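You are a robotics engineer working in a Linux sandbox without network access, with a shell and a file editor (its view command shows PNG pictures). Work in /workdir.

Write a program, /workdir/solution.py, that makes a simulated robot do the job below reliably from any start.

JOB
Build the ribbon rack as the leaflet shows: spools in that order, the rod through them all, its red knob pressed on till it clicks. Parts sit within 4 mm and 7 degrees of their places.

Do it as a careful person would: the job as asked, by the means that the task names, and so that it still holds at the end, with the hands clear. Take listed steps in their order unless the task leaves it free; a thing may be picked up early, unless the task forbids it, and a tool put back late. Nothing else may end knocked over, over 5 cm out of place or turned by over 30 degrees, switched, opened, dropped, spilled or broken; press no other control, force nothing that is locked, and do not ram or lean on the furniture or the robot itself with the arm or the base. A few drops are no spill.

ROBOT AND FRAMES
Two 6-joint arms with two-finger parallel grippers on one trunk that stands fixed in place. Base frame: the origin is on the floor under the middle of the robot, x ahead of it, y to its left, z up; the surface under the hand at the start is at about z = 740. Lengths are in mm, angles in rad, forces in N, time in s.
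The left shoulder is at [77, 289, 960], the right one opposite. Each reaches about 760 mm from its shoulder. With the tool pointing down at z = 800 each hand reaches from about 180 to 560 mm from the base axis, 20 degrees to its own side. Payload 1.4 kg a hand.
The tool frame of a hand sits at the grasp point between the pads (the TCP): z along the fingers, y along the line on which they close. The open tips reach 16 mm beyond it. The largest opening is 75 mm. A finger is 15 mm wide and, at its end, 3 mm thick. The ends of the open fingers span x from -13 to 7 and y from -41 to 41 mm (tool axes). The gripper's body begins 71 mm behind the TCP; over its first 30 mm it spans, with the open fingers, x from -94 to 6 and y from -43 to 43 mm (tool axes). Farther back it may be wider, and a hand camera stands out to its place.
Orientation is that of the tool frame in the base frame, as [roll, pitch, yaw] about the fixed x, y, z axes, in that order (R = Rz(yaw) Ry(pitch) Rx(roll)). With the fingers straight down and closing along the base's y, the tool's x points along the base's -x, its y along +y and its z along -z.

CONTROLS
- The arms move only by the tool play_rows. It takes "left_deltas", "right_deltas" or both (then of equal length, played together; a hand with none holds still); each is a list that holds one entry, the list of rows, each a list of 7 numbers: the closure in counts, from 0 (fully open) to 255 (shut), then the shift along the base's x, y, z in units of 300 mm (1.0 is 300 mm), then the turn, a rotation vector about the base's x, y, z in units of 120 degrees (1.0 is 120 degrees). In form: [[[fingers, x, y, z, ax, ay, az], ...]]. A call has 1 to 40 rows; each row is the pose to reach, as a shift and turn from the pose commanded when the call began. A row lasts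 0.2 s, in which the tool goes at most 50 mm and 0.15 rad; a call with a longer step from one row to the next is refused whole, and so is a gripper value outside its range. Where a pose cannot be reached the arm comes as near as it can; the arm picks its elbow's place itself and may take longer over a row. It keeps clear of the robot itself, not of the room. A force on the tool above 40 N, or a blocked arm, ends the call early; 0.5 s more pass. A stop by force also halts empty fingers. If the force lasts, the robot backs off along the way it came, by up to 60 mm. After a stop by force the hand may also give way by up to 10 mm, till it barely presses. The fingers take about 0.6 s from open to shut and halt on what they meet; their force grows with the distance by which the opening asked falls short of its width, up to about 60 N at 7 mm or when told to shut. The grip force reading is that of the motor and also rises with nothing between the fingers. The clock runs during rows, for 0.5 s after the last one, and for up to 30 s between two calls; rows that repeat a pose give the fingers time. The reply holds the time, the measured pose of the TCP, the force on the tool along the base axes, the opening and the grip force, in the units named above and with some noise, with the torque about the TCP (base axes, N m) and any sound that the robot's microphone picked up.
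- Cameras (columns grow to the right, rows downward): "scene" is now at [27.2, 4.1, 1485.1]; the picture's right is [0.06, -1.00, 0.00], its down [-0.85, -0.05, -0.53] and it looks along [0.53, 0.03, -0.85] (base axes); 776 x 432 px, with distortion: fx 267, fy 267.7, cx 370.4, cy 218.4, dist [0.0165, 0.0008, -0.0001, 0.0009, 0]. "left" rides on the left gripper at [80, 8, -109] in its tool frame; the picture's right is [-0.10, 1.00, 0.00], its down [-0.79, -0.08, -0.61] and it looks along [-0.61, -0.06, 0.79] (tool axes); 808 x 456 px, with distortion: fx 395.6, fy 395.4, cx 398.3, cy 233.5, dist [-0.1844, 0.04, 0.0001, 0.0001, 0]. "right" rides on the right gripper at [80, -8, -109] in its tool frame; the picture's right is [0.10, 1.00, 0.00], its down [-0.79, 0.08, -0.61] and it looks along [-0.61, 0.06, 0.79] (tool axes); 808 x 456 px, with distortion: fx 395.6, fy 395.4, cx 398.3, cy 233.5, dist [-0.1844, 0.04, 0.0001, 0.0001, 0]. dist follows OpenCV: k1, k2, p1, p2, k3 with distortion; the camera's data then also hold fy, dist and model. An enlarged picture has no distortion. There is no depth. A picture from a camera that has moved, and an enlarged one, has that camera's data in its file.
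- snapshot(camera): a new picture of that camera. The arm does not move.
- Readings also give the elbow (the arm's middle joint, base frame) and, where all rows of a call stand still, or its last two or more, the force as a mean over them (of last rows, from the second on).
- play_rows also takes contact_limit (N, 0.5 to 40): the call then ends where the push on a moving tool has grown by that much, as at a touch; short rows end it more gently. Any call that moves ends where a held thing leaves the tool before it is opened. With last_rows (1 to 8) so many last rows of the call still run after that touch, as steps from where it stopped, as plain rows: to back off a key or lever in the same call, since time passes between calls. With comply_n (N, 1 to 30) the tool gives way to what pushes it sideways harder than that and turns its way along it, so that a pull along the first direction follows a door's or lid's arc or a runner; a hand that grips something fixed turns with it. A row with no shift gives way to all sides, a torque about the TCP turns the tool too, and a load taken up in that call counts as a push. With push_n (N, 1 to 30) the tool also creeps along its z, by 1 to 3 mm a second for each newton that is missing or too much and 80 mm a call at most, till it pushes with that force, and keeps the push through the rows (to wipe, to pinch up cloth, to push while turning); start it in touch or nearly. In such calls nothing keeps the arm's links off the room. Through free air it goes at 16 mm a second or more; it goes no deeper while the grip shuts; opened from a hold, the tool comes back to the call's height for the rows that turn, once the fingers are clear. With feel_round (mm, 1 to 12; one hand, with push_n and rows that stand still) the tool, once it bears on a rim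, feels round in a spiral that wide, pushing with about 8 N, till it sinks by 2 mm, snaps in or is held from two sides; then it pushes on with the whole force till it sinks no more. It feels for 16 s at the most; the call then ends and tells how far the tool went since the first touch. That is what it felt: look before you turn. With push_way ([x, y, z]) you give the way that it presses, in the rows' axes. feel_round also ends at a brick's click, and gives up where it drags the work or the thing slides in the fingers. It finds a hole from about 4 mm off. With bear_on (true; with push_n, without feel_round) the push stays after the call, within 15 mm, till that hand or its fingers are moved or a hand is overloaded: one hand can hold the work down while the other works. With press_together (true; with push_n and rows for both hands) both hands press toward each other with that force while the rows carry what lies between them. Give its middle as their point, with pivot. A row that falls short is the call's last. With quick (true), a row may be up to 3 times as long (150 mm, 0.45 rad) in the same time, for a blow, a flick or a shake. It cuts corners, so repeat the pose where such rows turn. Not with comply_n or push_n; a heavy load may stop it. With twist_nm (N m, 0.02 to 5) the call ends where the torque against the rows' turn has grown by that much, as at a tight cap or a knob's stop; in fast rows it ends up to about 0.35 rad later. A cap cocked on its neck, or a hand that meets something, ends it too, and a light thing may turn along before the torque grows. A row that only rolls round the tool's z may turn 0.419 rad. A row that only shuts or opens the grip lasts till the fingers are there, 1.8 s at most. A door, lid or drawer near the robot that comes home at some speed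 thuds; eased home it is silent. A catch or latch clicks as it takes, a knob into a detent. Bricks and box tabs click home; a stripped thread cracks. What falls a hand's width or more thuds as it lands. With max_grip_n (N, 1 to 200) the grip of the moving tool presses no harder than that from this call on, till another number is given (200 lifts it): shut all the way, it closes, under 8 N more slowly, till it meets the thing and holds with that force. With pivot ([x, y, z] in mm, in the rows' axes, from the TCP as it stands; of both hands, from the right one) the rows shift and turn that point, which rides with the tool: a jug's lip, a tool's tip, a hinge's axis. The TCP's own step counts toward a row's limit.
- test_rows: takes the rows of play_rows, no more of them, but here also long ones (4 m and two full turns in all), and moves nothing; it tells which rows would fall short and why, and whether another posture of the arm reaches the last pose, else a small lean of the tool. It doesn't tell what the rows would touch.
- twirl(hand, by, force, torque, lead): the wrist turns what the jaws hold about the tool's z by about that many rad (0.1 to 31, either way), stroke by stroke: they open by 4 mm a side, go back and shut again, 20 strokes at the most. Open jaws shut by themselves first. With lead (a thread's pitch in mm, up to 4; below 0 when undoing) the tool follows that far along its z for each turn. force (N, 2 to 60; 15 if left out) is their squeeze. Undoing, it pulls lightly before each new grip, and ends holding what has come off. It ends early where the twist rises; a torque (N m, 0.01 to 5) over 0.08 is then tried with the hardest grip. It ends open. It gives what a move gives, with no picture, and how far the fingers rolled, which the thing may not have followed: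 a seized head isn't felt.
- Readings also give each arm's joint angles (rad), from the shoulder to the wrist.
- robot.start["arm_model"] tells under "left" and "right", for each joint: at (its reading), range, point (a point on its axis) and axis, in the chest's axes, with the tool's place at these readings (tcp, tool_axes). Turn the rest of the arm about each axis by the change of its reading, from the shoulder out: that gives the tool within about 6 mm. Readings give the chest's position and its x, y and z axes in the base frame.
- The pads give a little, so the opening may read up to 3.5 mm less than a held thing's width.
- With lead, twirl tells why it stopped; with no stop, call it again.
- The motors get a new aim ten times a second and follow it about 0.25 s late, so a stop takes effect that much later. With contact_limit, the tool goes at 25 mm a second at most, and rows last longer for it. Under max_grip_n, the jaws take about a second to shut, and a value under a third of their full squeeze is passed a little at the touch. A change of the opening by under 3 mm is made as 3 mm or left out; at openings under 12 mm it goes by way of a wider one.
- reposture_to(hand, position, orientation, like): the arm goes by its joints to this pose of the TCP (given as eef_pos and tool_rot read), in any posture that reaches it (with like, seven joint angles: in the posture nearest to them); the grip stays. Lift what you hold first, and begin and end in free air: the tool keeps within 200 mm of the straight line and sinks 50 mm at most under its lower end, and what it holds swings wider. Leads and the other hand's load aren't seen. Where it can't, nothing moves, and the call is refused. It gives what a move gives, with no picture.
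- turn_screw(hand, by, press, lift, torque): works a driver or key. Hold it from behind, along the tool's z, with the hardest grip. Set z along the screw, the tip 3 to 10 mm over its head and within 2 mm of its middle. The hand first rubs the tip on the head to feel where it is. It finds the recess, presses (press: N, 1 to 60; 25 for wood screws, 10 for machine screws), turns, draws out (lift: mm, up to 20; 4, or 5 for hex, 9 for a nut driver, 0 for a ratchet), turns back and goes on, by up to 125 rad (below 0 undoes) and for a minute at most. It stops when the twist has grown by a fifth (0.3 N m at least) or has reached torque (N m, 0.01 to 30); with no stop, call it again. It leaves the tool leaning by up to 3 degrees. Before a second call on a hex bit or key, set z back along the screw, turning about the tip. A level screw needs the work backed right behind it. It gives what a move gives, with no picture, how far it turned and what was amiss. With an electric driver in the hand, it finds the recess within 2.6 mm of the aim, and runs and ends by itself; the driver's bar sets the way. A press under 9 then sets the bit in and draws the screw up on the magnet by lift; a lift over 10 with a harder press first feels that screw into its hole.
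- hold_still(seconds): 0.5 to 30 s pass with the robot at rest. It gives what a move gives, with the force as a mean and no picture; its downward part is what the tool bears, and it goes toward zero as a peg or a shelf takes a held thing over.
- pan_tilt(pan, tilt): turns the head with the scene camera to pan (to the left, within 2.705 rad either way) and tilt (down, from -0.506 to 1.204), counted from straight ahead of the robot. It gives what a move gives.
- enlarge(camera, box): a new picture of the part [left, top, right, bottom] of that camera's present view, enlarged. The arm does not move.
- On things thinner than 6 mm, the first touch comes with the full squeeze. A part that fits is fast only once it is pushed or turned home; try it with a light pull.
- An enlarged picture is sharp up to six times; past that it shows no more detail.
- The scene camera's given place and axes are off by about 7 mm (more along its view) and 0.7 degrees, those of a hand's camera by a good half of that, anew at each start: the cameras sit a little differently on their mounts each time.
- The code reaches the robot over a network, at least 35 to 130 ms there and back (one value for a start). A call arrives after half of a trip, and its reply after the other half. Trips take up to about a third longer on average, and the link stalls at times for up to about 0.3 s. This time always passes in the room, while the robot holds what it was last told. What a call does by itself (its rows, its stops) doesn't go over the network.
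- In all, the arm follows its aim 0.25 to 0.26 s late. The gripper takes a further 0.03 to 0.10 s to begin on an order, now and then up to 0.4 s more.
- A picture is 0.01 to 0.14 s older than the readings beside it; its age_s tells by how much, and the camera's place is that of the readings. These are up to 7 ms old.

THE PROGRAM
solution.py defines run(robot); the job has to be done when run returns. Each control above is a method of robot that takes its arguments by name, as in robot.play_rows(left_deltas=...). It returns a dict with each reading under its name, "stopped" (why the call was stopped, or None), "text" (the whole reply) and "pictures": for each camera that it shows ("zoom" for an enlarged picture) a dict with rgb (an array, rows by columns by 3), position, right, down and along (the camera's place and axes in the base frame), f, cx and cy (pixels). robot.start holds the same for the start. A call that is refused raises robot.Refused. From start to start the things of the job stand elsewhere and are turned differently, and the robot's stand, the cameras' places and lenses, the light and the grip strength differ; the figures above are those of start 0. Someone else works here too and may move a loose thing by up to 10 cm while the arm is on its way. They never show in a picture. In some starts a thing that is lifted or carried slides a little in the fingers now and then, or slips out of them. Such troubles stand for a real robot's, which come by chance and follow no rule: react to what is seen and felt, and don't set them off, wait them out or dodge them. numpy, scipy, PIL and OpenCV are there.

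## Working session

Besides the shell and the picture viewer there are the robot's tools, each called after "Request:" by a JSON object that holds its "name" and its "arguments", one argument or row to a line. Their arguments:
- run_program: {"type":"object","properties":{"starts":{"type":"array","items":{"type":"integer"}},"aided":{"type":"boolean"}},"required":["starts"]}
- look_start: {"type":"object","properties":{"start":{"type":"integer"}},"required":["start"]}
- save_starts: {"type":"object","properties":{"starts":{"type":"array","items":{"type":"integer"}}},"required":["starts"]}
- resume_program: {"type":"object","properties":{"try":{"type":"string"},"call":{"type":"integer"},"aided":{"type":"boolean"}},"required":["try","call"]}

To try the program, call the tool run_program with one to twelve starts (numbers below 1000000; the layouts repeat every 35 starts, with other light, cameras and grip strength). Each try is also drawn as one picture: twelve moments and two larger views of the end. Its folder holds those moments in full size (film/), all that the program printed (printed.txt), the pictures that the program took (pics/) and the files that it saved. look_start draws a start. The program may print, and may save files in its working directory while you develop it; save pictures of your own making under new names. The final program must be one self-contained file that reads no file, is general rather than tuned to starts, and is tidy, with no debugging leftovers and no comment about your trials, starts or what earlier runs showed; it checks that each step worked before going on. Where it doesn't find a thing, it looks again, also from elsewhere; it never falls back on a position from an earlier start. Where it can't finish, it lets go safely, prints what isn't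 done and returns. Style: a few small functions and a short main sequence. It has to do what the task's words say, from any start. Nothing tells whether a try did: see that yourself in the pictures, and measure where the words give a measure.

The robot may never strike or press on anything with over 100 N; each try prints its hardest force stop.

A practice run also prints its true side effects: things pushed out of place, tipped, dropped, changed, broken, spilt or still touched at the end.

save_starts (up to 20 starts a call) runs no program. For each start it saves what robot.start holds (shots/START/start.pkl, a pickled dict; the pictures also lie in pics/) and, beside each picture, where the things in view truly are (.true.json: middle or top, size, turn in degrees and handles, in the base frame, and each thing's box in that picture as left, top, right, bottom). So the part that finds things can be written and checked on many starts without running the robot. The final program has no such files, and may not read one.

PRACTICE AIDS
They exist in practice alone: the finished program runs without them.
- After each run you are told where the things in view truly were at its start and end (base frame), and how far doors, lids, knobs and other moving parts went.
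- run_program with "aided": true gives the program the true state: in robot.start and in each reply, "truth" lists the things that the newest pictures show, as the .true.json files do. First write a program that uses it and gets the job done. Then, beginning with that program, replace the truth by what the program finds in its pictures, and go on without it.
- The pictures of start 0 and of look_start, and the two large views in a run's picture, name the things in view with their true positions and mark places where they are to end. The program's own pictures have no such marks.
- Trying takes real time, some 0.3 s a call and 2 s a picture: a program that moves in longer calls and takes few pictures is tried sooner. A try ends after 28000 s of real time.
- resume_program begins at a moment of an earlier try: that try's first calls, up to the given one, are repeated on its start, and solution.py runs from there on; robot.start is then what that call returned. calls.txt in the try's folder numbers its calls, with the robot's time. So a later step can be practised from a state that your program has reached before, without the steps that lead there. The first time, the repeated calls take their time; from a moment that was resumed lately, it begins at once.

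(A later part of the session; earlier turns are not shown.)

```bash
cd /workdir && cat src/c_pictures.py src/d_belief.py
```

```text
# ---------------------------------------------------------------- laying shapes on pictures

GOOD, SURE = .5, .68                      # shares of a part's edges that show where it is seen, and seen well


class View:
    """An undistorted picture, the pose of its camera, and the shapes that may hide something in it."""
    CELL, TURNS = 3, 12

    def __init__(self, picture, T, blockers=(), faint=.008):
        self.rgb, self.T, self.blockers = picture['rgb'], T, blockers
        self.f, self.centre = picture['f'], np.array([picture['cx'], picture['cy']])
        self.size = np.array(self.rgb.shape[1::-1])
        log = cv2.GaussianBlur(np.log(self.rgb.astype(np.float32) + 25), (0, 0), .9)
        log = 2 * log - log.mean(axis=2, keepdims=True)
        self.gx, self.gy = (cv2.Sobel(log, cv2.CV_32F, dx, 1 - dx) / 8 for dx in (1, 0))
        self.faint = max(faint, 3 * np.median(norm(self.gx, axis=2)))
        self.maps = np.array([self.edge_map(k * np.pi / self.TURNS) for k in range(self.TURNS)])

    def edge_map(self, a):
        """A coarse map of the edges whose normal has the direction a."""
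        c = self.clarity(self.gx, self.gy, np.float32(np.cos(a)), np.float32(np.sin(a))) ** 2
        c = cv2.dilate(c / (c + np.float32(self.faint ** 2)), np.ones((3, 3)))
        return cv2.GaussianBlur(cv2.resize(c, tuple(self.size // self.CELL), interpolation=cv2.INTER_AREA), (0, 0), .7)

    @staticmethod
    def clarity(gx, gy, nx, ny):
        across, along = (np.sqrt(np.einsum('...i,...i', g, g)) for g in (gx * nx + gy * ny, gy * nx - gx * ny))
        return np.maximum(across - 1.5 * along, 0)

    def project(self, points):
        P = apply(inv(self.T), points)
        return self.f * P[..., :2] / np.maximum(P[..., 2:], 1) + self.centre

    def cast(self, pixel, height):
        """The point at this height that the pixel shows."""
        ray = self.T[:3, :3] @ np.r_[(pixel - self.centre) / self.f, 1]
        return self.T[:3, 3] + ray * (height - self.T[2, 3]) / ray[2]

    def colours(self, points):
        u, v = np.moveaxis(np.clip(self.project(points).round().astype(int), 0, self.size - 1), -1, 0)
        return self.rgb[v, u]

    def outline(self, shape, T):
        """The shape's visible edge points, their pixels, and the edges' normals in the picture."""
        eye = self.T[:3, 3]
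        points, ways = shape.edges(apply(inv(T), eye))
        points, ways = apply(T, points), ways @ T[:3, :3].T
        uv = self.project(points)
        seen = ((uv > 4) & (uv < self.size - 5)).all(axis=1) & (norm(np.cross(ways, unit(points - eye)), axis=1) > .15)
        for other, pose, grow in [(shape, T, -.12), *self.blockers]:
            if other.solids:
                seen[seen] = ~other.hides(apply(inv(pose), points[seen]), apply(inv(pose), eye), grow)
        way = unit(self.project(points + .1 * ways) - uv)
        return points[seen], uv[seen], np.c_[-way[:, 1], way[:, 0]][seen]

    def crossings(self, uv, normals, reach):
        """The offsets of the picture's edges that cross each normal within reach, and their weights."""
        steps = np.arange(-reach, reach + 1.)
        at = (uv[:, None] + steps[:, None] * normals[:, None]).astype(np.float32)
        gx, gy = (cv2.remap(g, at[..., 0], at[..., 1], cv2.INTER_LINEAR) for g in (self.gx, self.gy))
        c = self.clarity(gx, gy, normals[:, None, :1], normals[:, None, 1:])
        a, b, d = c[:, :-2], c[:, 1:-1], c[:, 2:]
        peak = (b > a) & (b >= d)
        offsets = steps[1:-1] + np.where(peak, (d - a) / np.maximum(2 * (2 * b - a - d), 1e-9), 0)
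        return offsets, peak * b * b / (b * b + self.faint ** 2)

    def slopes(self, points, normals, T):
        """How many pixels the points go along their normals for a small motion of the pose T."""
        P = apply(inv(self.T), points)
        g = (self.f / P[:, 2:] * np.c_[normals, -(normals * P[:, :2]).sum(axis=1) / P[:, 2]]) @ self.T[:3, :3].T
        return np.c_[g, np.cross(points - T[:3, 3], g)]

    def shifts(self, shape, T, reach, count):
        """The pixel shifts within reach (mm) at which the outline matches best, each after its score."""
        points, uv, normals = self.outline(shape, T)
        if len(points) < 12:
            return []
        n = int(reach * self.f / apply(inv(self.T), points.mean(axis=0))[2] / self.CELL) + 1
        maps = np.pad(self.maps, ((0, 0), (n, n + 1), (n, n + 1)))
        kinds = np.round(np.arctan2(normals[:, 1], normals[:, 0]) / np.pi * self.TURNS).astype(int) % self.TURNS
        some = np.linspace(0, len(uv) - 1, min(len(uv), 250)).astype(int)
        total = sum(maps[k, v:v + 2 * n + 1, u:u + 2 * n + 1] for k, (u, v) in zip(kinds[some], uv[some].astype(int) // self.CELL))
        v, u = np.nonzero(total == cv2.dilate(total, np.ones((5, 5))))
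        return [(total[v[i], u[i]] / len(some), (np.array([u[i], v[i]]) - n) * self.CELL)
                for i in np.argsort(-total[v, u])[:count]]

    def fit(self, shape, expected, doubt, T):
        """Slides the shape from T onto the edges; gives the share that match, the pose and its covariance."""
        prior = inv(doubt)
        for blur in (4, 3, 2, 1.4, 1, 1):
            points, uv, normals = self.outline(shape, T)
            if len(points) < 12:
                return 0., T, doubt
            J, (offsets, weights) = self.slopes(points, normals, T), self.crossings(uv, normals, int(3 * blur) + 2)
            step = np.zeros(6)
            for _ in range(5):
                w = weights * np.exp(-.5 * ((offsets - (J @ step)[:, None]) / blur) ** 2)
                total = w.sum(axis=1)
                trust = total / (total + .3) / (4 + blur ** 2)
                H = J.T @ (trust[:, None] * J) + prior
                step = np.linalg.solve(H, J.T @ (trust * (w * offsets).sum(axis=1) / (total + 1e-9)) - prior @ gap(T, expected))
            T = nudge(T, step)
        surprise = gap(T, expected) @ prior @ gap(T, expected)
        return (w.max(axis=1).sum() - surprise) / len(w), T, inv(H)

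    def tinted(self, shape, T, colour):
        """The share of the shape's edges that have the colour beside them."""
        u, v = self.outline(shape, T)[1].round().astype(int).T
        return cv2.dilate(masks(self.rgb)[colour], np.ones((7, 7)))[v, u].sum() / max(len(u), 1)

    def match(self, shape, poses, doubt, reach):
        """Fits near any of the poses, the best first: what fit gives, and that pose."""
        def fits(guesses, count):
            starts = [(score, pixels, T, pose) for T, pose in guesses for score, pixels in self.shifts(shape, T, reach, 3)]
            for _, pixels, T, pose in sorted(starts, key=lambda start: -start[0])[:count]:
                J = self.slopes(np.tile(apply(T, shape.points.mean(axis=0)), (2, 1)), np.eye(2), T)[:, :3]
                way = doubt[:3, :3] @ J.T @ np.linalg.solve(J @ doubt[:3, :3] @ J.T, pixels)
                yield *self.fit(shape, pose, doubt, shift(*way) @ T), pose
        found = list(fits(zip(poses, poses), 3 if len(poses) == 1 else 6))
        if len(poses) == 1 and all(fit[0] < SURE for fit in found):
            errors = np.random.default_rng(0).multivariate_normal(np.zeros(6), 2 * doubt, 30, check_valid='ignore')
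            found += fits([(nudge(poses[0], error), poses[0]) for error in errors], 4)
        return sorted(found, key=lambda fit: -fit[0])


HUES = {'table': (0, 0), 'wood': (.1, .14), 'white': (-.13, -.18), 'blue': (-.23, -.29),
        'red': (.7, -.3), 'yellow': (.03, .7), 'teal': (-.8, -.2), 'purple': (.15, -.8)}


def masks(rgb, table=(170, 142, 114)):
    """Which pixels have which colour; HUES are log(red / green) and log(green / blue), less the table's."""
    log = np.log((cv2.GaussianBlur(rgb.astype(np.float32), (0, 0), .8) + 3) / np.add(table, 3, dtype=np.float32))
    nearest = np.argmin([(log[..., 0] - log[..., 1] - a) ** 2 + (log[..., 1] - log[..., 2] - b) ** 2
                         for a, b in HUES.values()], axis=0)
    found = {name: cv2.medianBlur((nearest == k).astype(np.uint8), 3) for k, name in enumerate(HUES)}
    return found | {'white': cv2.morphologyEx(found['white'], cv2.MORPH_OPEN, np.ones((4, 4)))}


def blobs(mask):
    """The area and the middle of each patch of a mask, the largest first."""
    _, _, stats, middles = cv2.connectedComponentsWithStats(cv2.morphologyEx(mask, cv2.MORPH_CLOSE, np.ones((3, 3))))
    return sorted(zip(stats[1:, cv2.CC_STAT_AREA], middles[1:]), key=lambda blob: -blob[0])


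# ---------------------------------------------------------------- what is believed about the room

def covariance(spread):
    return np.diag(np.r_[spread[:3], np.radians(spread[3:])] ** 2)


class Belief:
    """One Kalman filter for the parts' poses, the head camera's pose and the arms' joint offsets."""

    def __init__(self):
        self.members, self.P = [], np.zeros((0, 0))

    def join(self, member):
        member.slot = slice(len(self.P), len(self.P) + 6)
        self.members.append(member)
        self.P = np.pad(self.P, (0, 6))

    def doubt(self, member, extra, afresh=False):
        if afresh:
            self.P[member.slot] = self.P[:, member.slot] = 0
        self.P[member.slot, member.slot] += extra

    def relative(self, thing, camera):
        """How the errors of all members move the thing against the camera."""
        A = np.zeros((6, len(self.P)))
        for member, sign in ((thing, 1), (camera, -1)):
            while member is not None:
                A[:, member.slot] += sign * adjoint(shift(*-thing.pose[:3, 3])) @ member.leverage()
                member = member.parent
        return A

    def correct(self, thing, camera, seen, before, after):
        """Takes in that the camera saw the thing at a pose, which narrowed its covariance."""
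        seen = inv(camera.pose) @ seen
        gain = self.P @ self.relative(thing, camera).T @ inv(before)
        self.P -= gain @ (before - after) @ gain.T
        change = gain @ gap(camera.pose @ seen, thing.pose)
        for member in self.members:
            member.adjust(change[member.slot])


class Body:
    """Something with an uncertain pose: in the room, in a hand or in the rack."""

    def __init__(self, belief):
        self.belief, self.parent, self.local = belief, None, None
        belief.join(self)

    @property
    def frame(self):
        return np.eye(4) if self.parent is None else self.parent.pose

    @property
    def pose(self):
        return self.frame @ self.local

    def leverage(self):
        return adjoint(self.frame @ shift(*self.local[:3, 3]))

    def adjust(self, motion):
        if self.local is not None:
            self.local = nudge(self.local, motion)

    def doubt(self, spread, about=None, afresh=False):
        lever = adjoint(shift(*(0 * X if about is None else about - self.local[:3, 3])))
        self.belief.doubt(self, lever @ covariance(spread) @ lever.T, afresh)

    def put(self, parent, local, spread, about=None):
        self.parent, self.local = parent, local
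        self.doubt(spread, about, afresh=True)


class Part(Body):
    """rests: the ways it can lie on a surface; turns: the turns that leave its shape the same."""

    def __init__(self, belief, name, colour, shape, area, rests, turns, tint=0.):
        super().__init__(belief)
        self.name, self.colour, self.shape, self.area = name, colour, shape, area
        self.rests, self.turns, self.tint = rests, turns, tint
        self.middle = (shape.corners.min(axis=0) + shape.corners.max(axis=0)) / 2
        self.radius = norm(shape.corners - self.middle, axis=1).max()

    @property
    def centre(self):
        return apply(self.pose, self.middle)

    def lying(self, spot, surface):
        """All the poses in which it could rest with its middle over the spot."""
        poses = []
        for rest, span in self.rests:
            T = shift(0, 0, surface - apply(rest, self.shape.corners)[:, 2].min()) @ shift(*-apply(rest, self.middle)[:2]) @ rest
            poses += list(shift(*spot[:2]) @ turn(Z, np.arange(0, span, 400 / self.radius)) @ T)
        return poses


class Lens:
    """The optics of one camera."""

    def __init__(self, robot, name):
        self.robot, self.name, self.data = robot, name, robot.start['pictures'][name]

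    def picture(self, eye, points, margin):
        """An enlarged picture of the points, with a margin (mm) round them."""
        P = apply(inv(eye), points)
        depth = np.maximum(P[:, 2:], 30)
        xy, f, size = P[:, :2] / depth, self.data['f'], np.array(self.data['rgb'].shape[1::-1])
        r2, (k1, k2) = (xy ** 2).sum(axis=1, keepdims=True), self.data.get('dist', (0, 0))[:2]
        uv = np.clip([self.data['cx'], self.data['cy']] + f * xy * (1 + k1 * r2 + k2 * r2 ** 2), 0, size)
        share = ((np.ptp(uv, axis=0) + 2 * margin * f / depth.mean()) / size).max()
        half = size * np.clip(share, max(1 / 6, .16 * f / depth.mean()), 1) / 2
        middle = np.clip((uv.min(axis=0) + uv.max(axis=0)) / 2, half, size - half)
        corners = [int(n) for n in np.r_[middle - half, middle + half]]
        return self.robot.enlarge(camera=self.name, box=corners)['pictures']['zoom']


class Head(Body):
    def __init__(self, robot, belief):
        super().__init__(belief)
        self.robot, self.lens = robot, Lens(robot, 'scene')

    @property
    def eye(self):
        return self.pose

    def aim(self, pan, tilt):
        self.robot.pan_tilt(pan=pan, tilt=tilt)
        self.put(None, camera_pose(self.robot.snapshot(camera='scene')['pictures']['scene']), (5, 5, 7, .6, .6, .6))
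```

```bash
cd /workdir && cat src/f_cell.py src/b_shapes.py
```

```text
# ---------------------------------------------------------------- the workplace

ROUND = turn(X, np.arange(0, 360, 15))
EVEN = turn(Z, [0, 180])
COLOURS = ('red', 'yellow', 'teal', 'purple')


class Cell:
    """The robot and the parts."""

    def __init__(self, robot):
        self.robot, self.belief = robot, Belief()
        self.head = Head(robot, self.belief)
        self.hands = self.left, self.right = [Hand(robot, self.belief, side) for side in ('left', 'right')]
        level, up, down = np.eye(4), turn(Y, -90), turn(Y, 90)
        self.base = Part(self.belief, 'base', 'wood', base_shape(), (4000, 25000), [(level, 180)], EVEN)
        self.ends = [Part(self.belief, 'end', 'white', end_shape(), (350, 6000), [(level, 180), (up, 360)], EVEN)
                     for _ in range(2)]
        self.spools = [Part(self.belief, colour + ' spool', colour, spool_shape(), (450, 3000), [(level, 180), (up, 1)],
                            np.concatenate(EVEN[:, None] @ ROUND), .2) for colour in COLOURS]
        self.rod = Part(self.belief, 'rod', 'wood', rod_shape(), (350, 4000), [(level, 360)], ROUND)
        self.knob = Part(self.belief, 'knob', 'red', knob_shape(), (200, 800), [(up, 1), (down, 1), (level, 360)], ROUND, .65)
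        self.parts = [self.base, *self.spools, *self.ends, self.rod, self.knob]
        self.holders = []

    def known(self, but=None):
        return [part for part in self.parts if part.local is not None and (but is None or but not in (part, part.parent))]

    def outfit(self, part):
        """The part's shape, hidden where other parts sit on it."""
        shape = copy.copy(part.shape)
        shape.solids = shape.solids + [planes @ inv(other.local) for other in self.parts if other.parent is part
                                       for planes in other.shape.solids]
        return shape

    def view(self, camera, points, margin, subject=None):
        blockers = [(gripper_shape(hand.opening), hand.pose, .7 if hand is camera else 3) for hand in self.hands]
        blockers += [(part.shape, part.pose, -.1) for part in self.known(subject)]
        return View(camera.lens.picture(camera.eye, points, margin), camera.eye, blockers)

    def sight(self, camera, part, reach, poses):
        """The best fit of the part near any of the poses: its score, its start, and what the belief takes in."""
        view = self.view(camera, apply(part.pose, part.shape.corners), reach, part)
        ray = part.centre - camera.eye[:3, 3]
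        blur = .06 + .15 * norm(ray) / view.f
        bias = covariance(np.repeat([blur, np.degrees(blur / part.radius)], 3))
        bias[:3, :3] += np.outer(ray, ray) * (.4 * blur / part.radius) ** 2
        A = self.belief.relative(part, camera)
        doubt = A @ self.belief.P @ A.T + bias
        for score, T, narrowed, start in view.match(self.outfit(part), poses, doubt, reach):
            if reach < 20 or not part.tint or view.tinted(part.shape, T, part.colour) > part.tint:
                return score, start, (T, doubt, narrowed)
        return 0., None, None

    def look(self, camera, part, reach=12):
        """Looks for a part within reach of where it is believed to be."""
        score, _, seen = self.sight(camera, part, reach, [part.pose])
        if score > GOOD:
            self.belief.correct(part, camera, *seen)
        return score > GOOD

    def overview(self):
        """A view of the whole workplace from the head, and its colours."""
        view = self.view(self.head, [(250, -430, TABLE), (250, 560, TABLE), (720, 0, TABLE)], 0)
        table = np.median(view.colours(box(range(380, 700, 10), range(-450, 550, 10), (TABLE,))), axis=0)
        return view, masks(view.rgb, table)

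    def spots(self, part, overview):
        """Where the overview has patches of the part's colour and size."""
        view, colours = overview
        taken, spots = [other.centre for other in self.known(part) if other.colour == part.colour], []
        for area, pixel in blobs(colours[part.colour]) + (blobs(colours['wood'] | colours['table']) if part is self.rod else []):
            spot = view.cast(pixel, TRAY + 15)
            area *= (apply(inv(view.T), spot)[2] / view.f) ** 2
            if part.area[0] < area < part.area[1] and 170 < spot[0] < 720 and abs(spot[1]) < 650:
                if all(norm((other - spot)[:2]) > 22 for other in taken + spots):
                    spots.append(spot)
        return spots

    def seek(self, part, overview):
        """Finds a loose part wherever it lies, and tells whether it did."""
        spots, last = self.spots(part, overview), None if part.local is None else part.pose
        near = np.array([400, 0, TABLE]) if last is None else part.centre
        spots = sorted(spots, key=lambda spot: norm(spot - near)) + [near]
        surface, height, tilt = (TABLE, .3, .1) if part is self.base else (TRAY - 1, 5, 3)
        spread, best = (30, 30, height, tilt, tilt, 10), (0., None, None)
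        for spot in spots:
            if best[0] < SURE:
                poses = part.lying(spot, surface)
                part.put(None, poses[0], spread)
                best = max(best, self.sight(self.head, part, 40, poses), key=lambda sight: sight[0])
        if best[0] < GOOD:
            part.put(None, last, spread) if last is not None else setattr(part, 'local', None)
            return False
        part.put(None, best[1], spread)
        self.belief.correct(part, self.head, *best[2])
        if last is not None:
            part.local = min(part.local @ part.turns, key=lambda pose: norm(gap(pose, last)[3:]))
        return True

    def survey(self):
        """Finds the base and all loose parts anew; for what is missing, once more with the hands elsewhere."""
        missing = [part for part in self.parts if part.parent is None]
        for rest in ((250, 490, 980), (130, 560, 900)):
            self.park(*self.hands, rest=rest)
            overview = self.overview()
            for part in missing:
                if part in self.ends:
                    part.local = None
            missing = [part for part in missing if not self.seek(part, overview)]
            if not missing:
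                return
        raise Trouble(f'the {missing[0].name} is not to be seen')

    def read_leaflet(self):
        """Puts the spools in the order in which the leaflet draws their colours side by side."""
        colours = masks(self.view(self.head, box((640, 950), (-300, 450), (TABLE, TABLE + 60)), 0).rgb)
        rows = [[]]
        for spool in self.spools:
            rows = [row + [blob] for row in rows for blob in blobs(colours[spool.colour])[:5]]

        def looseness(row):
            return np.ptp([pixel for _, pixel in row], axis=0).sum() / min(area for area, _ in row) ** .5
        row = min(rows, key=looseness, default=None)
        if row is None or looseness(row) > 5:
            raise Trouble('the leaflet is not to be read')
        self.spools = [self.spools[k] for k in np.argsort([pixel[0] for _, pixel in row])]

    def park(self, *hands, rest=(250, 490, 980)):
        for hand in hands:
            side = 1 if hand is self.left else -1
            goal = grip(np.multiply(rest, (1, side, 1)), side * 20, 0)
            if norm(gap(goal, hand.pose)[:3]) > 40:
                hand.travel(goal)


# ---------------------------------------------------------------- the shapes of the parts

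def box(xs, ys, zs):
    return np.array([(x, y, z) for x in xs for y in ys for z in zs], float)


class Shape:
    """Edges that show in pictures, and convex solids that hide them. Round parts lie along x."""
    SPACING = 1.5

    def __init__(self):
        self.points = self.ways = self.corners = np.zeros((0, 3))
        self.tubes, self.solids = [], []

    def steps(self, length, least=1):
        n = max(least, round(length / self.SPACING))
        return (np.arange(n) + .5) / n

    def add(self, points, ways):
        self.points, self.ways = np.vstack([self.points, points]), np.vstack([self.ways, ways])

    def line(self, *corners):
        corners = np.array(corners, float)
        for a, b in zip(corners, corners[1:]):
            t = self.steps(norm(b - a))
            self.add(a + np.outer(t, b - a), np.outer(t * 0 + 1, unit(b - a)))

    def ring(self, x, r, arc=2 * np.pi):
        a = arc * self.steps(arc * r, 28)
        self.add(np.c_[0 * a + x, r * np.cos(a), r * np.sin(a)], np.c_[0 * a, -np.sin(a), np.cos(a)])

    def tube(self, x0, x1, r):
        self.tubes.append((x0 + (x1 - x0) * self.steps(abs(x1 - x0), 2), r))

    def solid(self, corners):
        self.corners = np.vstack([self.corners, corners])
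        self.solids.append(np.unique(ConvexHull(corners).equations.round(4), axis=0))

    def turned(self, *profile):
        a = np.linspace(0, 2 * np.pi, 20, endpoint=False)
        self.solid(np.vstack([np.c_[0 * a + x, r * np.cos(a), r * np.sin(a)] for x, r in profile]))

    def edges(self, eye):
        """Points and directions of all edges, with the outlines of tubes as seen from the eye."""
        points, ways = [self.points], [self.ways]
        for x, r in self.tubes:
            for side in (1, -1):
                a = np.arctan2(eye[2], eye[1]) + side * np.arccos(r / max(r, norm(eye[1:])))
                points.append(np.c_[x, 0 * x + r * np.cos(a), 0 * x + r * np.sin(a)])
                ways.append(np.tile(X, (len(x), 1)))
        return np.vstack(points), np.vstack(ways)

    def hides(self, points, eye, grow):
        hidden = np.zeros(len(points), bool)
        for planes in self.solids:
            a = points @ planes[:, :3].T + planes[:, 3] - grow
            b = planes[:, :3] @ eye + planes[:, 3] - grow
            t = a / np.where(abs(a - b) < 1e-9, 1e-9, a - b)
            enter = np.where(a > 0, np.where(b > 0, 2, t), 0).max(axis=1)
            hidden |= enter < np.where((b > 0) & (a <= 0), t, 1).min(axis=1)
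        return hidden

    def distance(self, points):
        return np.min([(points @ planes[:, :3].T + planes[:, 3]).max(axis=-1) for planes in self.solids], axis=0)


def base_shape():
    s = Shape()
    s.solid(box((-85, 85), (-44, 44), (0, 16)))
    s.solid(box((-70, 70), (-30, 30), (-FEET, 0)))
    for z in (0, 16):
        s.line((-85, -44, z), (85, -44, z), (85, 44, z), (-85, 44, z), (-85, -44, z))
    for a in (1, -1):
        rail = [(a * 28.75, 16), (a * 28.75, 29.6), (a * 23.7, 29.6), (a * 8.1, 18.65)]
        s.solid([(x, y, z) for x in (-53.6, 53.6) for y, z in rail + [(a * 8.1, 16)]])
        for y, z in rail:
            s.line((-53.6, y, z), (53.6, y, z))
        for x in (53.9, 64.2):
            s.line((a * x, -44, 16), (a * x, 44, 16))
        for b in (1, -1):
            s.line((a * 85, b * 44, 0), (a * 85, b * 44, 16))
            s.line((a * 54.8, b * 44, 16), (a * 54.8, b * 21.1, 16), (a * 63.3, b * 21.1, 16), (a * 63.3, b * 44, 16))
            s.line(*[(b * 53.6, y, z) for y, z in rail])
    for x in (-PITCH, 0, PITCH):
        s.solid(np.vstack([box((x - 1.55, x + 1.55), (-22, 22), (16, 34)), box((x,), (-19, 19), (36,))]))
        s.line((x, -19, 36), (x, 19, 36))
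        for a in (1, -1):
            s.line(*[(x + a * 1.55, y, z) for y, z in ((-22, 28.6), (-22, 34), (22, 34), (22, 28.6))])
            s.line((x - 1.55, a * 22, 34), (x + 1.55, a * 22, 34))
    return s


def end_shape():
    s = Shape()
    arch = [(28 * np.cos(a), 28 * np.sin(a)) for a in np.linspace(0, np.pi, 15)]
    s.solid([(x, y, z) for x in (-4, 4) for y, z in arch + [(28, -30), (-28, -30)]])
    s.solid(box((-4, 4), (-20, 20), (-42, -30)))
    s.tube(-4, 4, 28)
    foot = [(28, 0), (28, -30), (20, -30), (20, -42), (-20, -42), (-20, -30), (-28, -30), (-28, 0)]
    for a in (1, -1):
        s.ring(a * 4, 28, np.pi)
        s.ring(a * 4, 5.35)
        s.line(*[(a * 4, y, z) for y, z in foot])
        for y, z in ((28, -30), (20, -42)):
            s.line((-4, a * y, z), (4, a * y, z))
    return s


def spool_shape():
    s = Shape()
    s.turned((-10.35, 25.2), (10.35, 25.2))
    s.tube(-10.35, 10.35, 25.2)
    for a in (1, -1):
        s.turned((a * 10.35, 27), (a * 12, 27))
        for x, r in ((12, 27), (10.35, 27), (10.35, 25.2), (12, 18.4), (12, 11.25), (12, 7.5)):
            s.ring(a * x, r)
    return s


def rod_shape():
    """The origin is at the tip."""
    s = Shape()
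    shaft, head = [(0, 3), (-2, 5)], [(-ROD, 9), (-ROD - 2, 11), (-ROD - HEAD + 3, 11), (-ROD - HEAD, 8)]
    s.turned(*shaft, (-ROD, 5))
    s.turned(*head)
    s.tube(-2, -ROD, 5)
    s.tube(-ROD - 2, -ROD - HEAD + 3, 11)
    for x, r in shaft + head:
        s.ring(x, r)
    return s


def knob_shape():
    """The origin is at the mouth of the bore."""
    s = Shape()
    s.turned((0, 10.1), (.9, 11), (14, 11), (17, 7.9))
    s.tube(.9, 14, 11)
    for x, r in ((0, 5.23), (.9, 11), (11.35, 11), (14, 11), (17, 7.9)):
        s.ring(x, r)
    return s


def gripper_shape(opening):
    s = Shape()
    s.solid(box((-95, 7), (-58, 58), (-60, -100)))
    s.solid(box((-75, -12), (-32, 32), (-100, -250)))
    for a in (1, -1):
        def finger(*points):
            return [(x, a * (opening / 2 + y), z) for x, y, z in points]
        waist = [(5.5, 0, -11.6), (5.5, 7.6, -11.6), (-31, 0, -11.6), (-31, 5, -11.6)]
        s.solid(finger((5.1, 0, 16), (5.1, 3.2, 16), (-7.8, 0, 14.3), (-7.8, 3.2, 14.3), *waist))
        s.solid(finger(*waist, *box((6, -75), (0, 30), (-60,)), *box((-95,), (0, 30), (-47, -60))))
        s.line(*finger((5.09, 3.18, 14.47), (5.47, 7.55, -11.57), (5.63, 19.85, -41.3)))
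        s.line(*finger((5.09, 0, 15.97), (5.09, 3.18, 15.97)))
        s.line(*finger((5.09, 0, 15.47), (-7.8, 0, 14.26), (-44.1, 1.72, -27.5)))
    return s
```

```bash
cd /workdir && cat dev/hooks.py dev/dbg2.py build.sh; ls runs | tail -12; ls runs/025_start3
```

```text
# ======== development hooks
import pickle, traceback, os
np.set_printoptions(precision=1,suppress=True,linewidth=170)
DBG=dict(n=0,calls=0,t=0.,cell=None,truth=None,save=True,views={})
def _d(m): return np.r_[m[:3],np.degrees(m[3:])]
_LOG=open('log.txt','w',buffering=1)
def log(*a): print(f"[{DBG['calls']} {DBG['t']:.0f}s]",*a,file=_LOG)
_print=print
def print(*a,**k):
    if 'file' in k: return _print(*a,**k)
    _print(f"[{DBG['calls']}]",*a); log('PRINT',*a)
_tinted=View.tinted
def tinted(s,shape,T,c):
    r=_tinted(s,shape,T,c); log('     tint',c,round(r,2)); return r
View.tinted=tinted
class Spy:
    def __init__(s,r): s._r=r; s.start=r.start; s.Refused=r.Refused
    def __getattr__(s,k):
        f=getattr(s._r,k)
        def g(**kw):
            r=f(**kw); DBG['calls']+=1; DBG['t']=r.get('time',DBG['t']) or DBG['t']
            if r.get('truth'): DBG['truth']=r['truth']
            if r.get('stopped'): log('   STOP',k,r['stopped'])
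            for key in r:
                if 'sound' in key or 'heard' in key:
                    if r[key]: log('   SOUND',key,r[key])
            if k=='play_rows' and len([x for x in kw if 'deltas' not in x]): log('   call',{x:kw[x] for x in kw if 'deltas' not in x},'F',[r[h+'_wrist_force'] for h in('left','right') if h+'_deltas' in kw]); DBG['last']=r
            return r
        return g
_match=View.match
def match(s,shape,poses,doubt,reach):
    f=_match(s,shape,poses,doubt,reach); DBG['fit']=(s,shape,f,poses); return f
View.match=match
_sight=Cell.sight
def sight(s,camera,part,reach,poses):
    r=_sight(s,camera,part,reach,poses)
    v,shape,f,ps=DBG['fit']; DBG['n']+=1; cam=getattr(camera,'side','head')
    txt=f"{DBG['n']} {cam} {part.name} {'ok' if r[0]>GOOD else 'FAIL'} {' '.join('%.2f'%x[0] for x in f[:2])}"
    log(' look',txt,_d(gap(f[0][1],f[0][3])) if f else '')
    if DBG['save']:
        os.makedirs('looks',exist_ok=True)
        cv2.imwrite('looks/%03d.jpg'%DBG['n'],overlay(v,shape,f[0][1] if f else ps[0],txt)[...,::-1])
    return r
Cell.sight=sight
def traced(name,show=None):
    f=globals()[name]
    def g(*a,**k):
        if not show: log('>>',name,*[getattr(x,'name',getattr(x,'side',x if isinstance(x,(int,float)) else '')) for x in a[1:]])
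        r=f(*a,**k)
        if show: log('  =',name,show(r,*a))
        return r
    globals()[name]=g
for n in ('get_ready','study_base','set_base','fit_end','fit_spool','fetch','fit_rod','fit_knob','recover','take_rod','inspect'):
    if n in globals(): traced(n)
traced('offset',lambda r,*a:(a[1].name,_d(r)))
traced('label_votes',lambda r,*a:round(float(r),3))
traced('work_place',lambda r,*a:(r[:3,3],round(heading(r[:2,0]))))
traced('choose',lambda r,c,h,p,*a:(h.side,round(float(r[0]),2),'z',np.round((p.pose@r[1]@r[2])[:3,2]*10,0),'yaw',round(heading(-(p.pose@r[1]@r[2])[:2,0]))))
_jaws=Hand.jaws
def jaws(s,o,*a,**k):
    _jaws(s,o,*a,**k)
    if o==0: log('   grip',s.side,s.opening)
Hand.jaws=jaws
_arrive=Hand.arrive
def arrive(s,reply,reading,free):
    _arrive(s,reply,reading,free)
    e=_d(gap(reading,s.reading))
    if free and (norm(e[:3])>6 or norm(e[3:])>2): log('   SHORT',s.side,e,' | '.join(l for l in reply['text'].split('\n') if ': [' not in l[:30] and len(l)>34))
Hand.arrive=arrive
_overview=Cell.overview
def overview(s):
    r=_overview(s); cv2.imwrite('overview%d.png'%DBG['calls'],r[0].rgb[...,::-1]); pickle.dump((r[0].T,r[0].f,r[0].centre),open('overview%d.pkl'%DBG['calls'],'wb')); return r
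Cell.overview=overview
_ci=Cell.__init__
def ci(s,r): _ci(s,r); DBG['cell']=s
Cell.__init__=ci
_run=run
def run(robot):
    try: _run(Spy(robot))
    except Exception as e: log(traceback.format_exc()); print('CRASH',DBG['calls'],repr(e),[f.name for f in traceback.extract_tb(e.__traceback__) if f.name!='g'])
    c=DBG['cell']
    if robot.start.get('truth'):
        T={}
        for t in robot.snapshot(camera='scene')['truth']: T.setdefault(t['name'],[]).append(t)
        try:
            b=T['ribbon rack base'][0]; B=inv(shift(*b['centre'][:2],742)@turn(Z,b['yaw']))
            want=[(k+' ribbon spool',0,((i-1.5)*PITCH,0,45.5)) for i,k in enumerate(COLOURS)]+[('wooden ribbon rod',0,(-1,0,46)),('red end knob',0,(74.5,0,46))]
            e=[norm(apply(B,T[n][i]['centre'])-w) for n,i,w in want]+[norm(abs(apply(B,t['centre']))-(59,0,39)) for t in T['white rack end']]
            print('VERDICT','good' if max(e)<4 else 'BAD',np.array(e))
        except Exception as x: print('VERDICT BAD',repr(x))
    for h in c.hands: log('offsets',h.side,np.degrees(h.offsets))
    for p in c.known(): log(p.name,p.centre,round(heading(p.pose[:2,0])))
def overlay(view,shape,T,label=''):
    im=view.rgb.copy()
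    P,uv,n=view.outline(shape,T)
    if len(P):
        off,w=view.crossings(uv,n,3); ok=(w*np.exp(-.5*off**2)).max(axis=1)>.3
        for (u,v),o in zip(uv,ok): cv2.circle(im,(int(round(u)),int(round(v))),1,(0,200,0) if o else (255,0,255),-1)
    cv2.putText(im,label,(4,18),0,.6,(0,0,0),3); cv2.putText(im,label,(4,18),0,.6,(255,255,0),1)
    return im
def sheet(ims,n,out,maxw=1800):
    from PIL import Image
    h=max(i.shape[0] for i in ims); w=max(i.shape[1] for i in ims)
    M=np.zeros((h*((len(ims)+n-1)//n),w*n,3),np.uint8)
    for k,i in enumerate(ims): M[(k//n)*h:(k//n)*h+i.shape[0],(k%n)*w:(k%n)*w+i.shape[1]]=i
    M=Image.fromarray(M)
    if M.width>maxw: M=M.resize((maxw,int(M.height*maxw/M.width)),Image.LANCZOS)
    M.save(out)
#!/bin/bash
cd /workdir
if [ "$1" = final ]; then cat src/*.py > solution.py; else cat src/*.py dev/dbg2.py > solution.py; echo >> solution.py; cat dev/hooks.py "$@" >> solution.py; fi
python3 -m py_compile solution.py && wc -l solution.py
019_start0
020_start0
021_start4
022_start4
023_start4
024_start4
025_start1
025_start2
025_start3
025_start5
025_start6
025_start7
calls.txt
film
film.png
log.txt
looks
overview41.pkl
overview41.png
overview429.pkl
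overview429.png
overview8.pkl
overview8.png
pics
printed.txt
solution.py
```

```bash
cd /workdir && sed -n '/>> fit_knob/,$p' runs/025_start3/log.txt | cut -c1-230; cat runs/025_start3/printed.txt
```

```text
[414 466s] >> fit_knob
[414 466s]   = choose ('right', 1.0, 'z', array([ 6., -4., -7.]), 'yaw', -30)
[414 466s] >> fetch right knob  22 45
[418 474s]      tint red 0.87
[418 474s]  look 205 right knob ok 0.85 0.22 [-6.  -0.1 -2.2 -1.1  0.1  0.3]
[420 475s]  look 206 right knob ok 0.78 0.10 [ 0.2 -0.1 -0.3 -0.  -0.  -0. ]
[422 477s]  look 207 right knob ok 0.69 -0.42 [-0.1  0.4 -0.2 -0.1 -0.   0. ]
[424 478s]  look 208 right knob FAIL 0.41 0.41 [ 0.4  1.4 -0.  -0.4 -0.1 -0.8]
[424 478s] PRINT Trouble: the knob is not where it was expected.
[424 478s] >> recover
[425 480s]    call {'contact_limit': 40} F [[1.8, -0.7, -0.4]]
[426 481s]    call {'contact_limit': 40} F [[-1.3, -0.4, 1.6]]
[430 490s]  look 209 head base ok 0.79 0.78 [23.5 -2.4  0.3  0.   0.   1.3]
[431 490s]      tint red 1.0
[431 490s]  look 210 head knob ok 0.79 0.64 [ 4.  -3.9 -1.3  0.5  0.5 -0. ]
[431 490s] >> fit_knob
[431 490s]   = choose ('right', 1.05, 'z', array([ 6., -4., -7.]), 'yaw', -30)
[431 490s] >> fetch right knob  22 45
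[435 498s]      tint red 0.86
[435 498s]  look 211 right knob ok 0.87 0.23 [-3.3 -0.8 -1.1 -0.9  0.   0.1]
[437 499s]  look 212 right knob ok 0.79 0.11 [ 0.5  0.1 -0.2  0.  -0.2 -0.1]
[439 501s]  look 213 right knob ok 0.67 0.67 [-0.2  0.5 -0.1 -0.1 -0.1  0. ]
[441 504s]    grip right 20.6
[446 512s]  look 214 left base ok 0.89 0.47 [-2.2 -1.5 -0.4  0.2  0.3 -0.2]
[447 512s]  look 215 left rod ok 0.86 0.86 [ 0. -0.  0.  0.  0.  0.]
[449 515s]  look 216 left base ok 0.92 -0.20 [ 0.  -0.3 -0.3  0.   0.   0. ]
[450 515s]  look 217 left rod ok 0.85 0.85 [-0. -0. -0. -0. -0.  0.]
[452 517s]  look 218 left base ok 0.89 -0.47 [-0.4  0.1  0.   0.   0.   0. ]
[453 517s]  look 219 left rod ok 0.88 0.88 [-0. -0. -0.  0. -0.  0.]
[456 521s]    grip left 20.3
[458 527s]  look 220 head base ok 0.79 0.48 [-0.   0.1  0.1  0.   0.   0. ]
[459 527s]  look 221 head knob ok 0.66 0.66 [ 3.5 -3.3  3.   1.  -0.2 -0.6]
[460 527s]  look 222 right base ok 0.86 0.33 [ 0.7  0.7  0.9  0.1  0.  -0.1]
[461 527s]  look 223 right knob ok 0.81 0.04 [-0.1  0.3  0.6 -0.8 -0.1  0.8]
[462 530s]   = offset ('knob', array([0.2, 0.1, 1.3, 0.3, 0.1, 0.1]))
[463 532s]   = offset ('knob', array([-0.3, -0. ,  0.6,  0.2,  0.1,  0. ]))
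[464 532s]   = offset ('knob', array([-0.3, -0.1,  0.5,  0.2,  0.1,  0. ]))
[465 532s]  look 224 head base ok 0.78 0.78 [-0.  0. -0.  0.  0.  0.]
[466 532s]  look 225 head knob ok 0.62 0.62 [ 0.1 -0.5  0.3  0.1  0.  -0.1]
[467 532s]  look 226 right base ok 0.89 0.89 [0.2 0.2 0.1 0.1 0.  0. ]
[468 532s]  look 227 right knob ok 0.84 0.84 [-0.  -0.   0.1 -0.2 -0.   0. ]
[468 532s]   = offset ('knob', array([ 0.2, -0.2,  0.7,  0.2, -0.1, -0.1]))
[469 535s]   = offset ('knob', array([-0.7, -0. , -0.7, -0.3, -0.1,  0.1]))
[470 536s]   = offset ('knob', array([ 0.4, -0. , -0.5, -0.3, -0.1, -0.1]))
[471 536s]  look 228 head base ok 0.78 0.78 [-0.  0.  0.  0.  0.  0.]
[472 536s]  look 229 head knob ok 0.57 0.57 [-0.7  0.6 -0.  -0.1  0.   0. ]
[473 536s]  look 230 right base ok 0.90 0.90 [ 0.1 -0.2  0.1  0.   0.1 -0.1]
[474 536s]  look 231 right knob ok 0.86 0.86 [ 0.  -0.   0.1 -0.1 -0.   0. ]
[474 536s]   = offset ('knob', array([-0.2, -0.5, -0.7, -0.3, -0.1, -0. ]))
[475 539s]    call {'contact_limit': 8} F [[3.0, -4.5, 1.1]]
[475 539s]   = offset ('knob', array([-4.3,  0.5, -1. , -0.4, -0.1, -0.4]))
[476 541s] squeeze [-0.4  4.7  4.4] [ 2.  -7.7  1.5] [ 0.1  4.6 -2.4 -0.9 -0.  -0.6] [405.3  82.  793.1] [436.7 -87.4 792.5]
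[477 542s] squeeze [-2.   6.   4.1] [ 2.4 -8.4  2.5] [-0.3  4.9 -0.3 -1.8 -0.2 -0.7] [405.3  82.4 793.3] [436.6 -86.5 792.4]
[478 543s] squeeze [-2.4  7.4  5.6] [ 2.4 -9.5  3.6] [-0.9  5.8  1.4 -2.6 -0.4 -1. ] [405.3  82.3 793.2] [436.1 -85.4 792.4]
[479 544s] squeeze [-2.1  8.9  6.1] [  1.8 -10.6   3.4] [-1.1  6.1  2.  -3.3 -0.5 -1.1] [405.2  82.2 793.2] [436.1 -85.1 792.3]
[480 545s] squeeze [-1.8  9.8  5.9] [  1.4 -11.6   2.3] [-1.8  7.4  2.3 -4.4 -0.5 -1.3] [405.1  82.  793.3] [435.6 -83.7 791.2]
[481 546s] squeeze [-1.8  8.6  6.3] [ 1.8 -9.8  1.5] [-2.8 11.   3.2 -5.1 -0.5 -1.2] [405.4  80.9 792.9] [435.  -81.2 791.1]
[482 548s] squeeze [-2.7  9.8  7.8] [  2.3 -12.9   3.6] [-3.4 11.8  5.  -5.7 -0.8 -1.3] [405.3  81.1 793. ] [434.6 -80.  791.2]
[483 549s] squeeze [-2.  11.3  6.9] [  1.7 -13.5   4.1] [-3.6 12.2  6.  -6.3 -0.9 -1.5] [405.2  81.2 793.4] [434.2 -79.2 791.4]
[484 550s] squeeze [-2.7 12.1  7.6] [  1.6 -15.    3.4] [-4.2 12.7  7.4 -7.1 -1.1 -1.8] [405.   81.2 793.5] [434.2 -78.4 791.5]
[485 551s] squeeze [-3.3 11.6  7. ] [  1.6 -16.    5.6] [-4.3 12.9  8.9 -8.  -1.4 -2. ] [404.9  81.5 793.6] [434.  -77.7 791.4]
[486 552s] squeeze [-3.5 12.9  8.7] [  2.3 -18.1   5.4] [-4.5 13.4 10.5 -9.1 -1.7 -2.3] [404.6  81.7 793.6] [433.5 -76.6 791.6]
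[487 554s] squeeze [-2.7 14.2  8.7] [  2.  -19.    6.2] [ -5.2  13.8  12.  -10.1  -1.9  -2.6] [404.4  81.6 794. ] [433.3 -75.9 791.5]
[488 555s] squeeze [-2.7 15.6  8.3] [  2.6 -20.3   7.4] [ -5.6  14.2  13.3 -11.1  -2.   -2.8] [404.3  81.6 794.1] [433.1 -75.1 791.6]
[489 556s] squeeze [-3.6 16.3  8.9] [  3.1 -20.9   7.5] [ -5.9  14.6  14.9 -12.   -2.   -2.9] [404.2  81.9 794.2] [433.  -74.  791.6]
[490 557s] squeeze [-2.5 15.4  7.3] [  3.2 -21.4   6.1] [ -6.3  14.6  16.1 -13.1  -2.2  -3.2] [404.2  82.3 794.7] [432.6 -73.3 791.8]
[491 558s] squeeze [-3.  15.3  7.7] [  3.8 -21.    6.2] [ -6.5  14.4  17.6 -13.9  -2.5  -3.3] [404.2  82.5 794.9] [432.6 -72.9 791.9]
[492 560s] squeeze [-3.  17.4  7.1] [  3.4 -22.4   6.9] [ -6.7  14.7  19.7 -15.1  -2.6  -3.5] [404.1  82.6 795. ] [432.3 -72.  792.3]
[493 561s] squeeze [-4.1 19.1  8. ] [  3.1 -23.    7.3] [ -7.1  15.2  21.7 -16.2  -2.8  -3.9] [404.1  82.6 794.9] [432.4 -70.9 792.3]
[494 562s] squeeze [-2.5 18.5  6.6] [  2.2 -23.3   6.3] [ -7.5  15.5  23.5 -17.2  -2.8  -4. ] [404.   82.8 795.3] [432.2 -69.8 792.7]
[495 563s] squeeze [-3.  18.   5.9] [  3.2 -25.1   8.4] [ -7.5  15.7  24.2 -18.1  -3.1  -4.1] [404.1  82.8 795.5] [431.9 -69.3 792.6]
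[496 564s] squeeze [-3.5 18.7  6.3] [  2.6 -24.9   8.7] [ -7.7  16.2  24.9 -18.6  -3.2  -4.2] [404.1  82.6 795.3] [431.8 -68.8 792.7]
[497 566s] squeeze [-2.1 18.1  5.3] [  2.6 -27.3   7.6] [ -7.6  16.1  26.6 -19.8  -3.5  -4.5] [403.9  82.6 795.5] [432.  -68.3 793. ]
[498 567s] squeeze [-2.7 18.9  4.5] [  2.3 -28.2   8.6] [ -7.7  16.3  28.3 -20.9  -3.8  -4.5] [404.   82.4 795.6] [432.  -67.8 793.2]
[499 568s] squeeze [-3.3 19.5  4.6] [  3.1 -28.6   8.7] [ -8.6  16.7  29.3 -21.8  -4.   -5. ] [403.9  82.4 795.5] [431.4 -66.9 793.2]
[499 568s] PRINT Trouble: row 1 steps farther than a row can; nothing moved.
[499 568s] >> recover
[499 568s] PRINT Trouble: row 1 steps farther than a row can; nothing moved.
[499 568s] PRINT Not done: knob, last look.
[499 568s] PRINT VERDICT BAD [0.5 1.1 0.6 1.2 8.1 3.7 1.6 1.7]
[499 568s] offsets left [-3.6  1.2 -0.3  5.8  1.4 -0.3]
[499 568s] offsets right [ 3.2 -0.5  0.3 -3.7 -0.5  0.1]
[499 568s] base [420.1   1.3 759.1] -80
[499 568s] red spool [413.1  42.8 787.3] -80
[499 568s] yellow spool [417.9  15.8 787.4] -80
[499 568s] teal spool [423.  -12.7 787.1] -80
[499 568s] purple spool [427.8 -40.6 787.1] -80
[499 568s] end [430.5 -56.5 780.4] -80
[499 568s] end [409.7  60.  781.8] -80
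[499 568s] rod [419.7   2.5 787.5] -80
[499 568s] knob [430.3 -59.1 786.6] -82
[424] Trouble: the knob is not where it was expected.
[499] Trouble: row 1 steps farther than a row can; nothing moved.
[499] Trouble: row 1 steps farther than a row can; nothing moved.
[499] Not done: knob, last look.
[499] VERDICT BAD [0.5 1.1 0.6 1.2 8.1 3.7 1.6 1.7]
```

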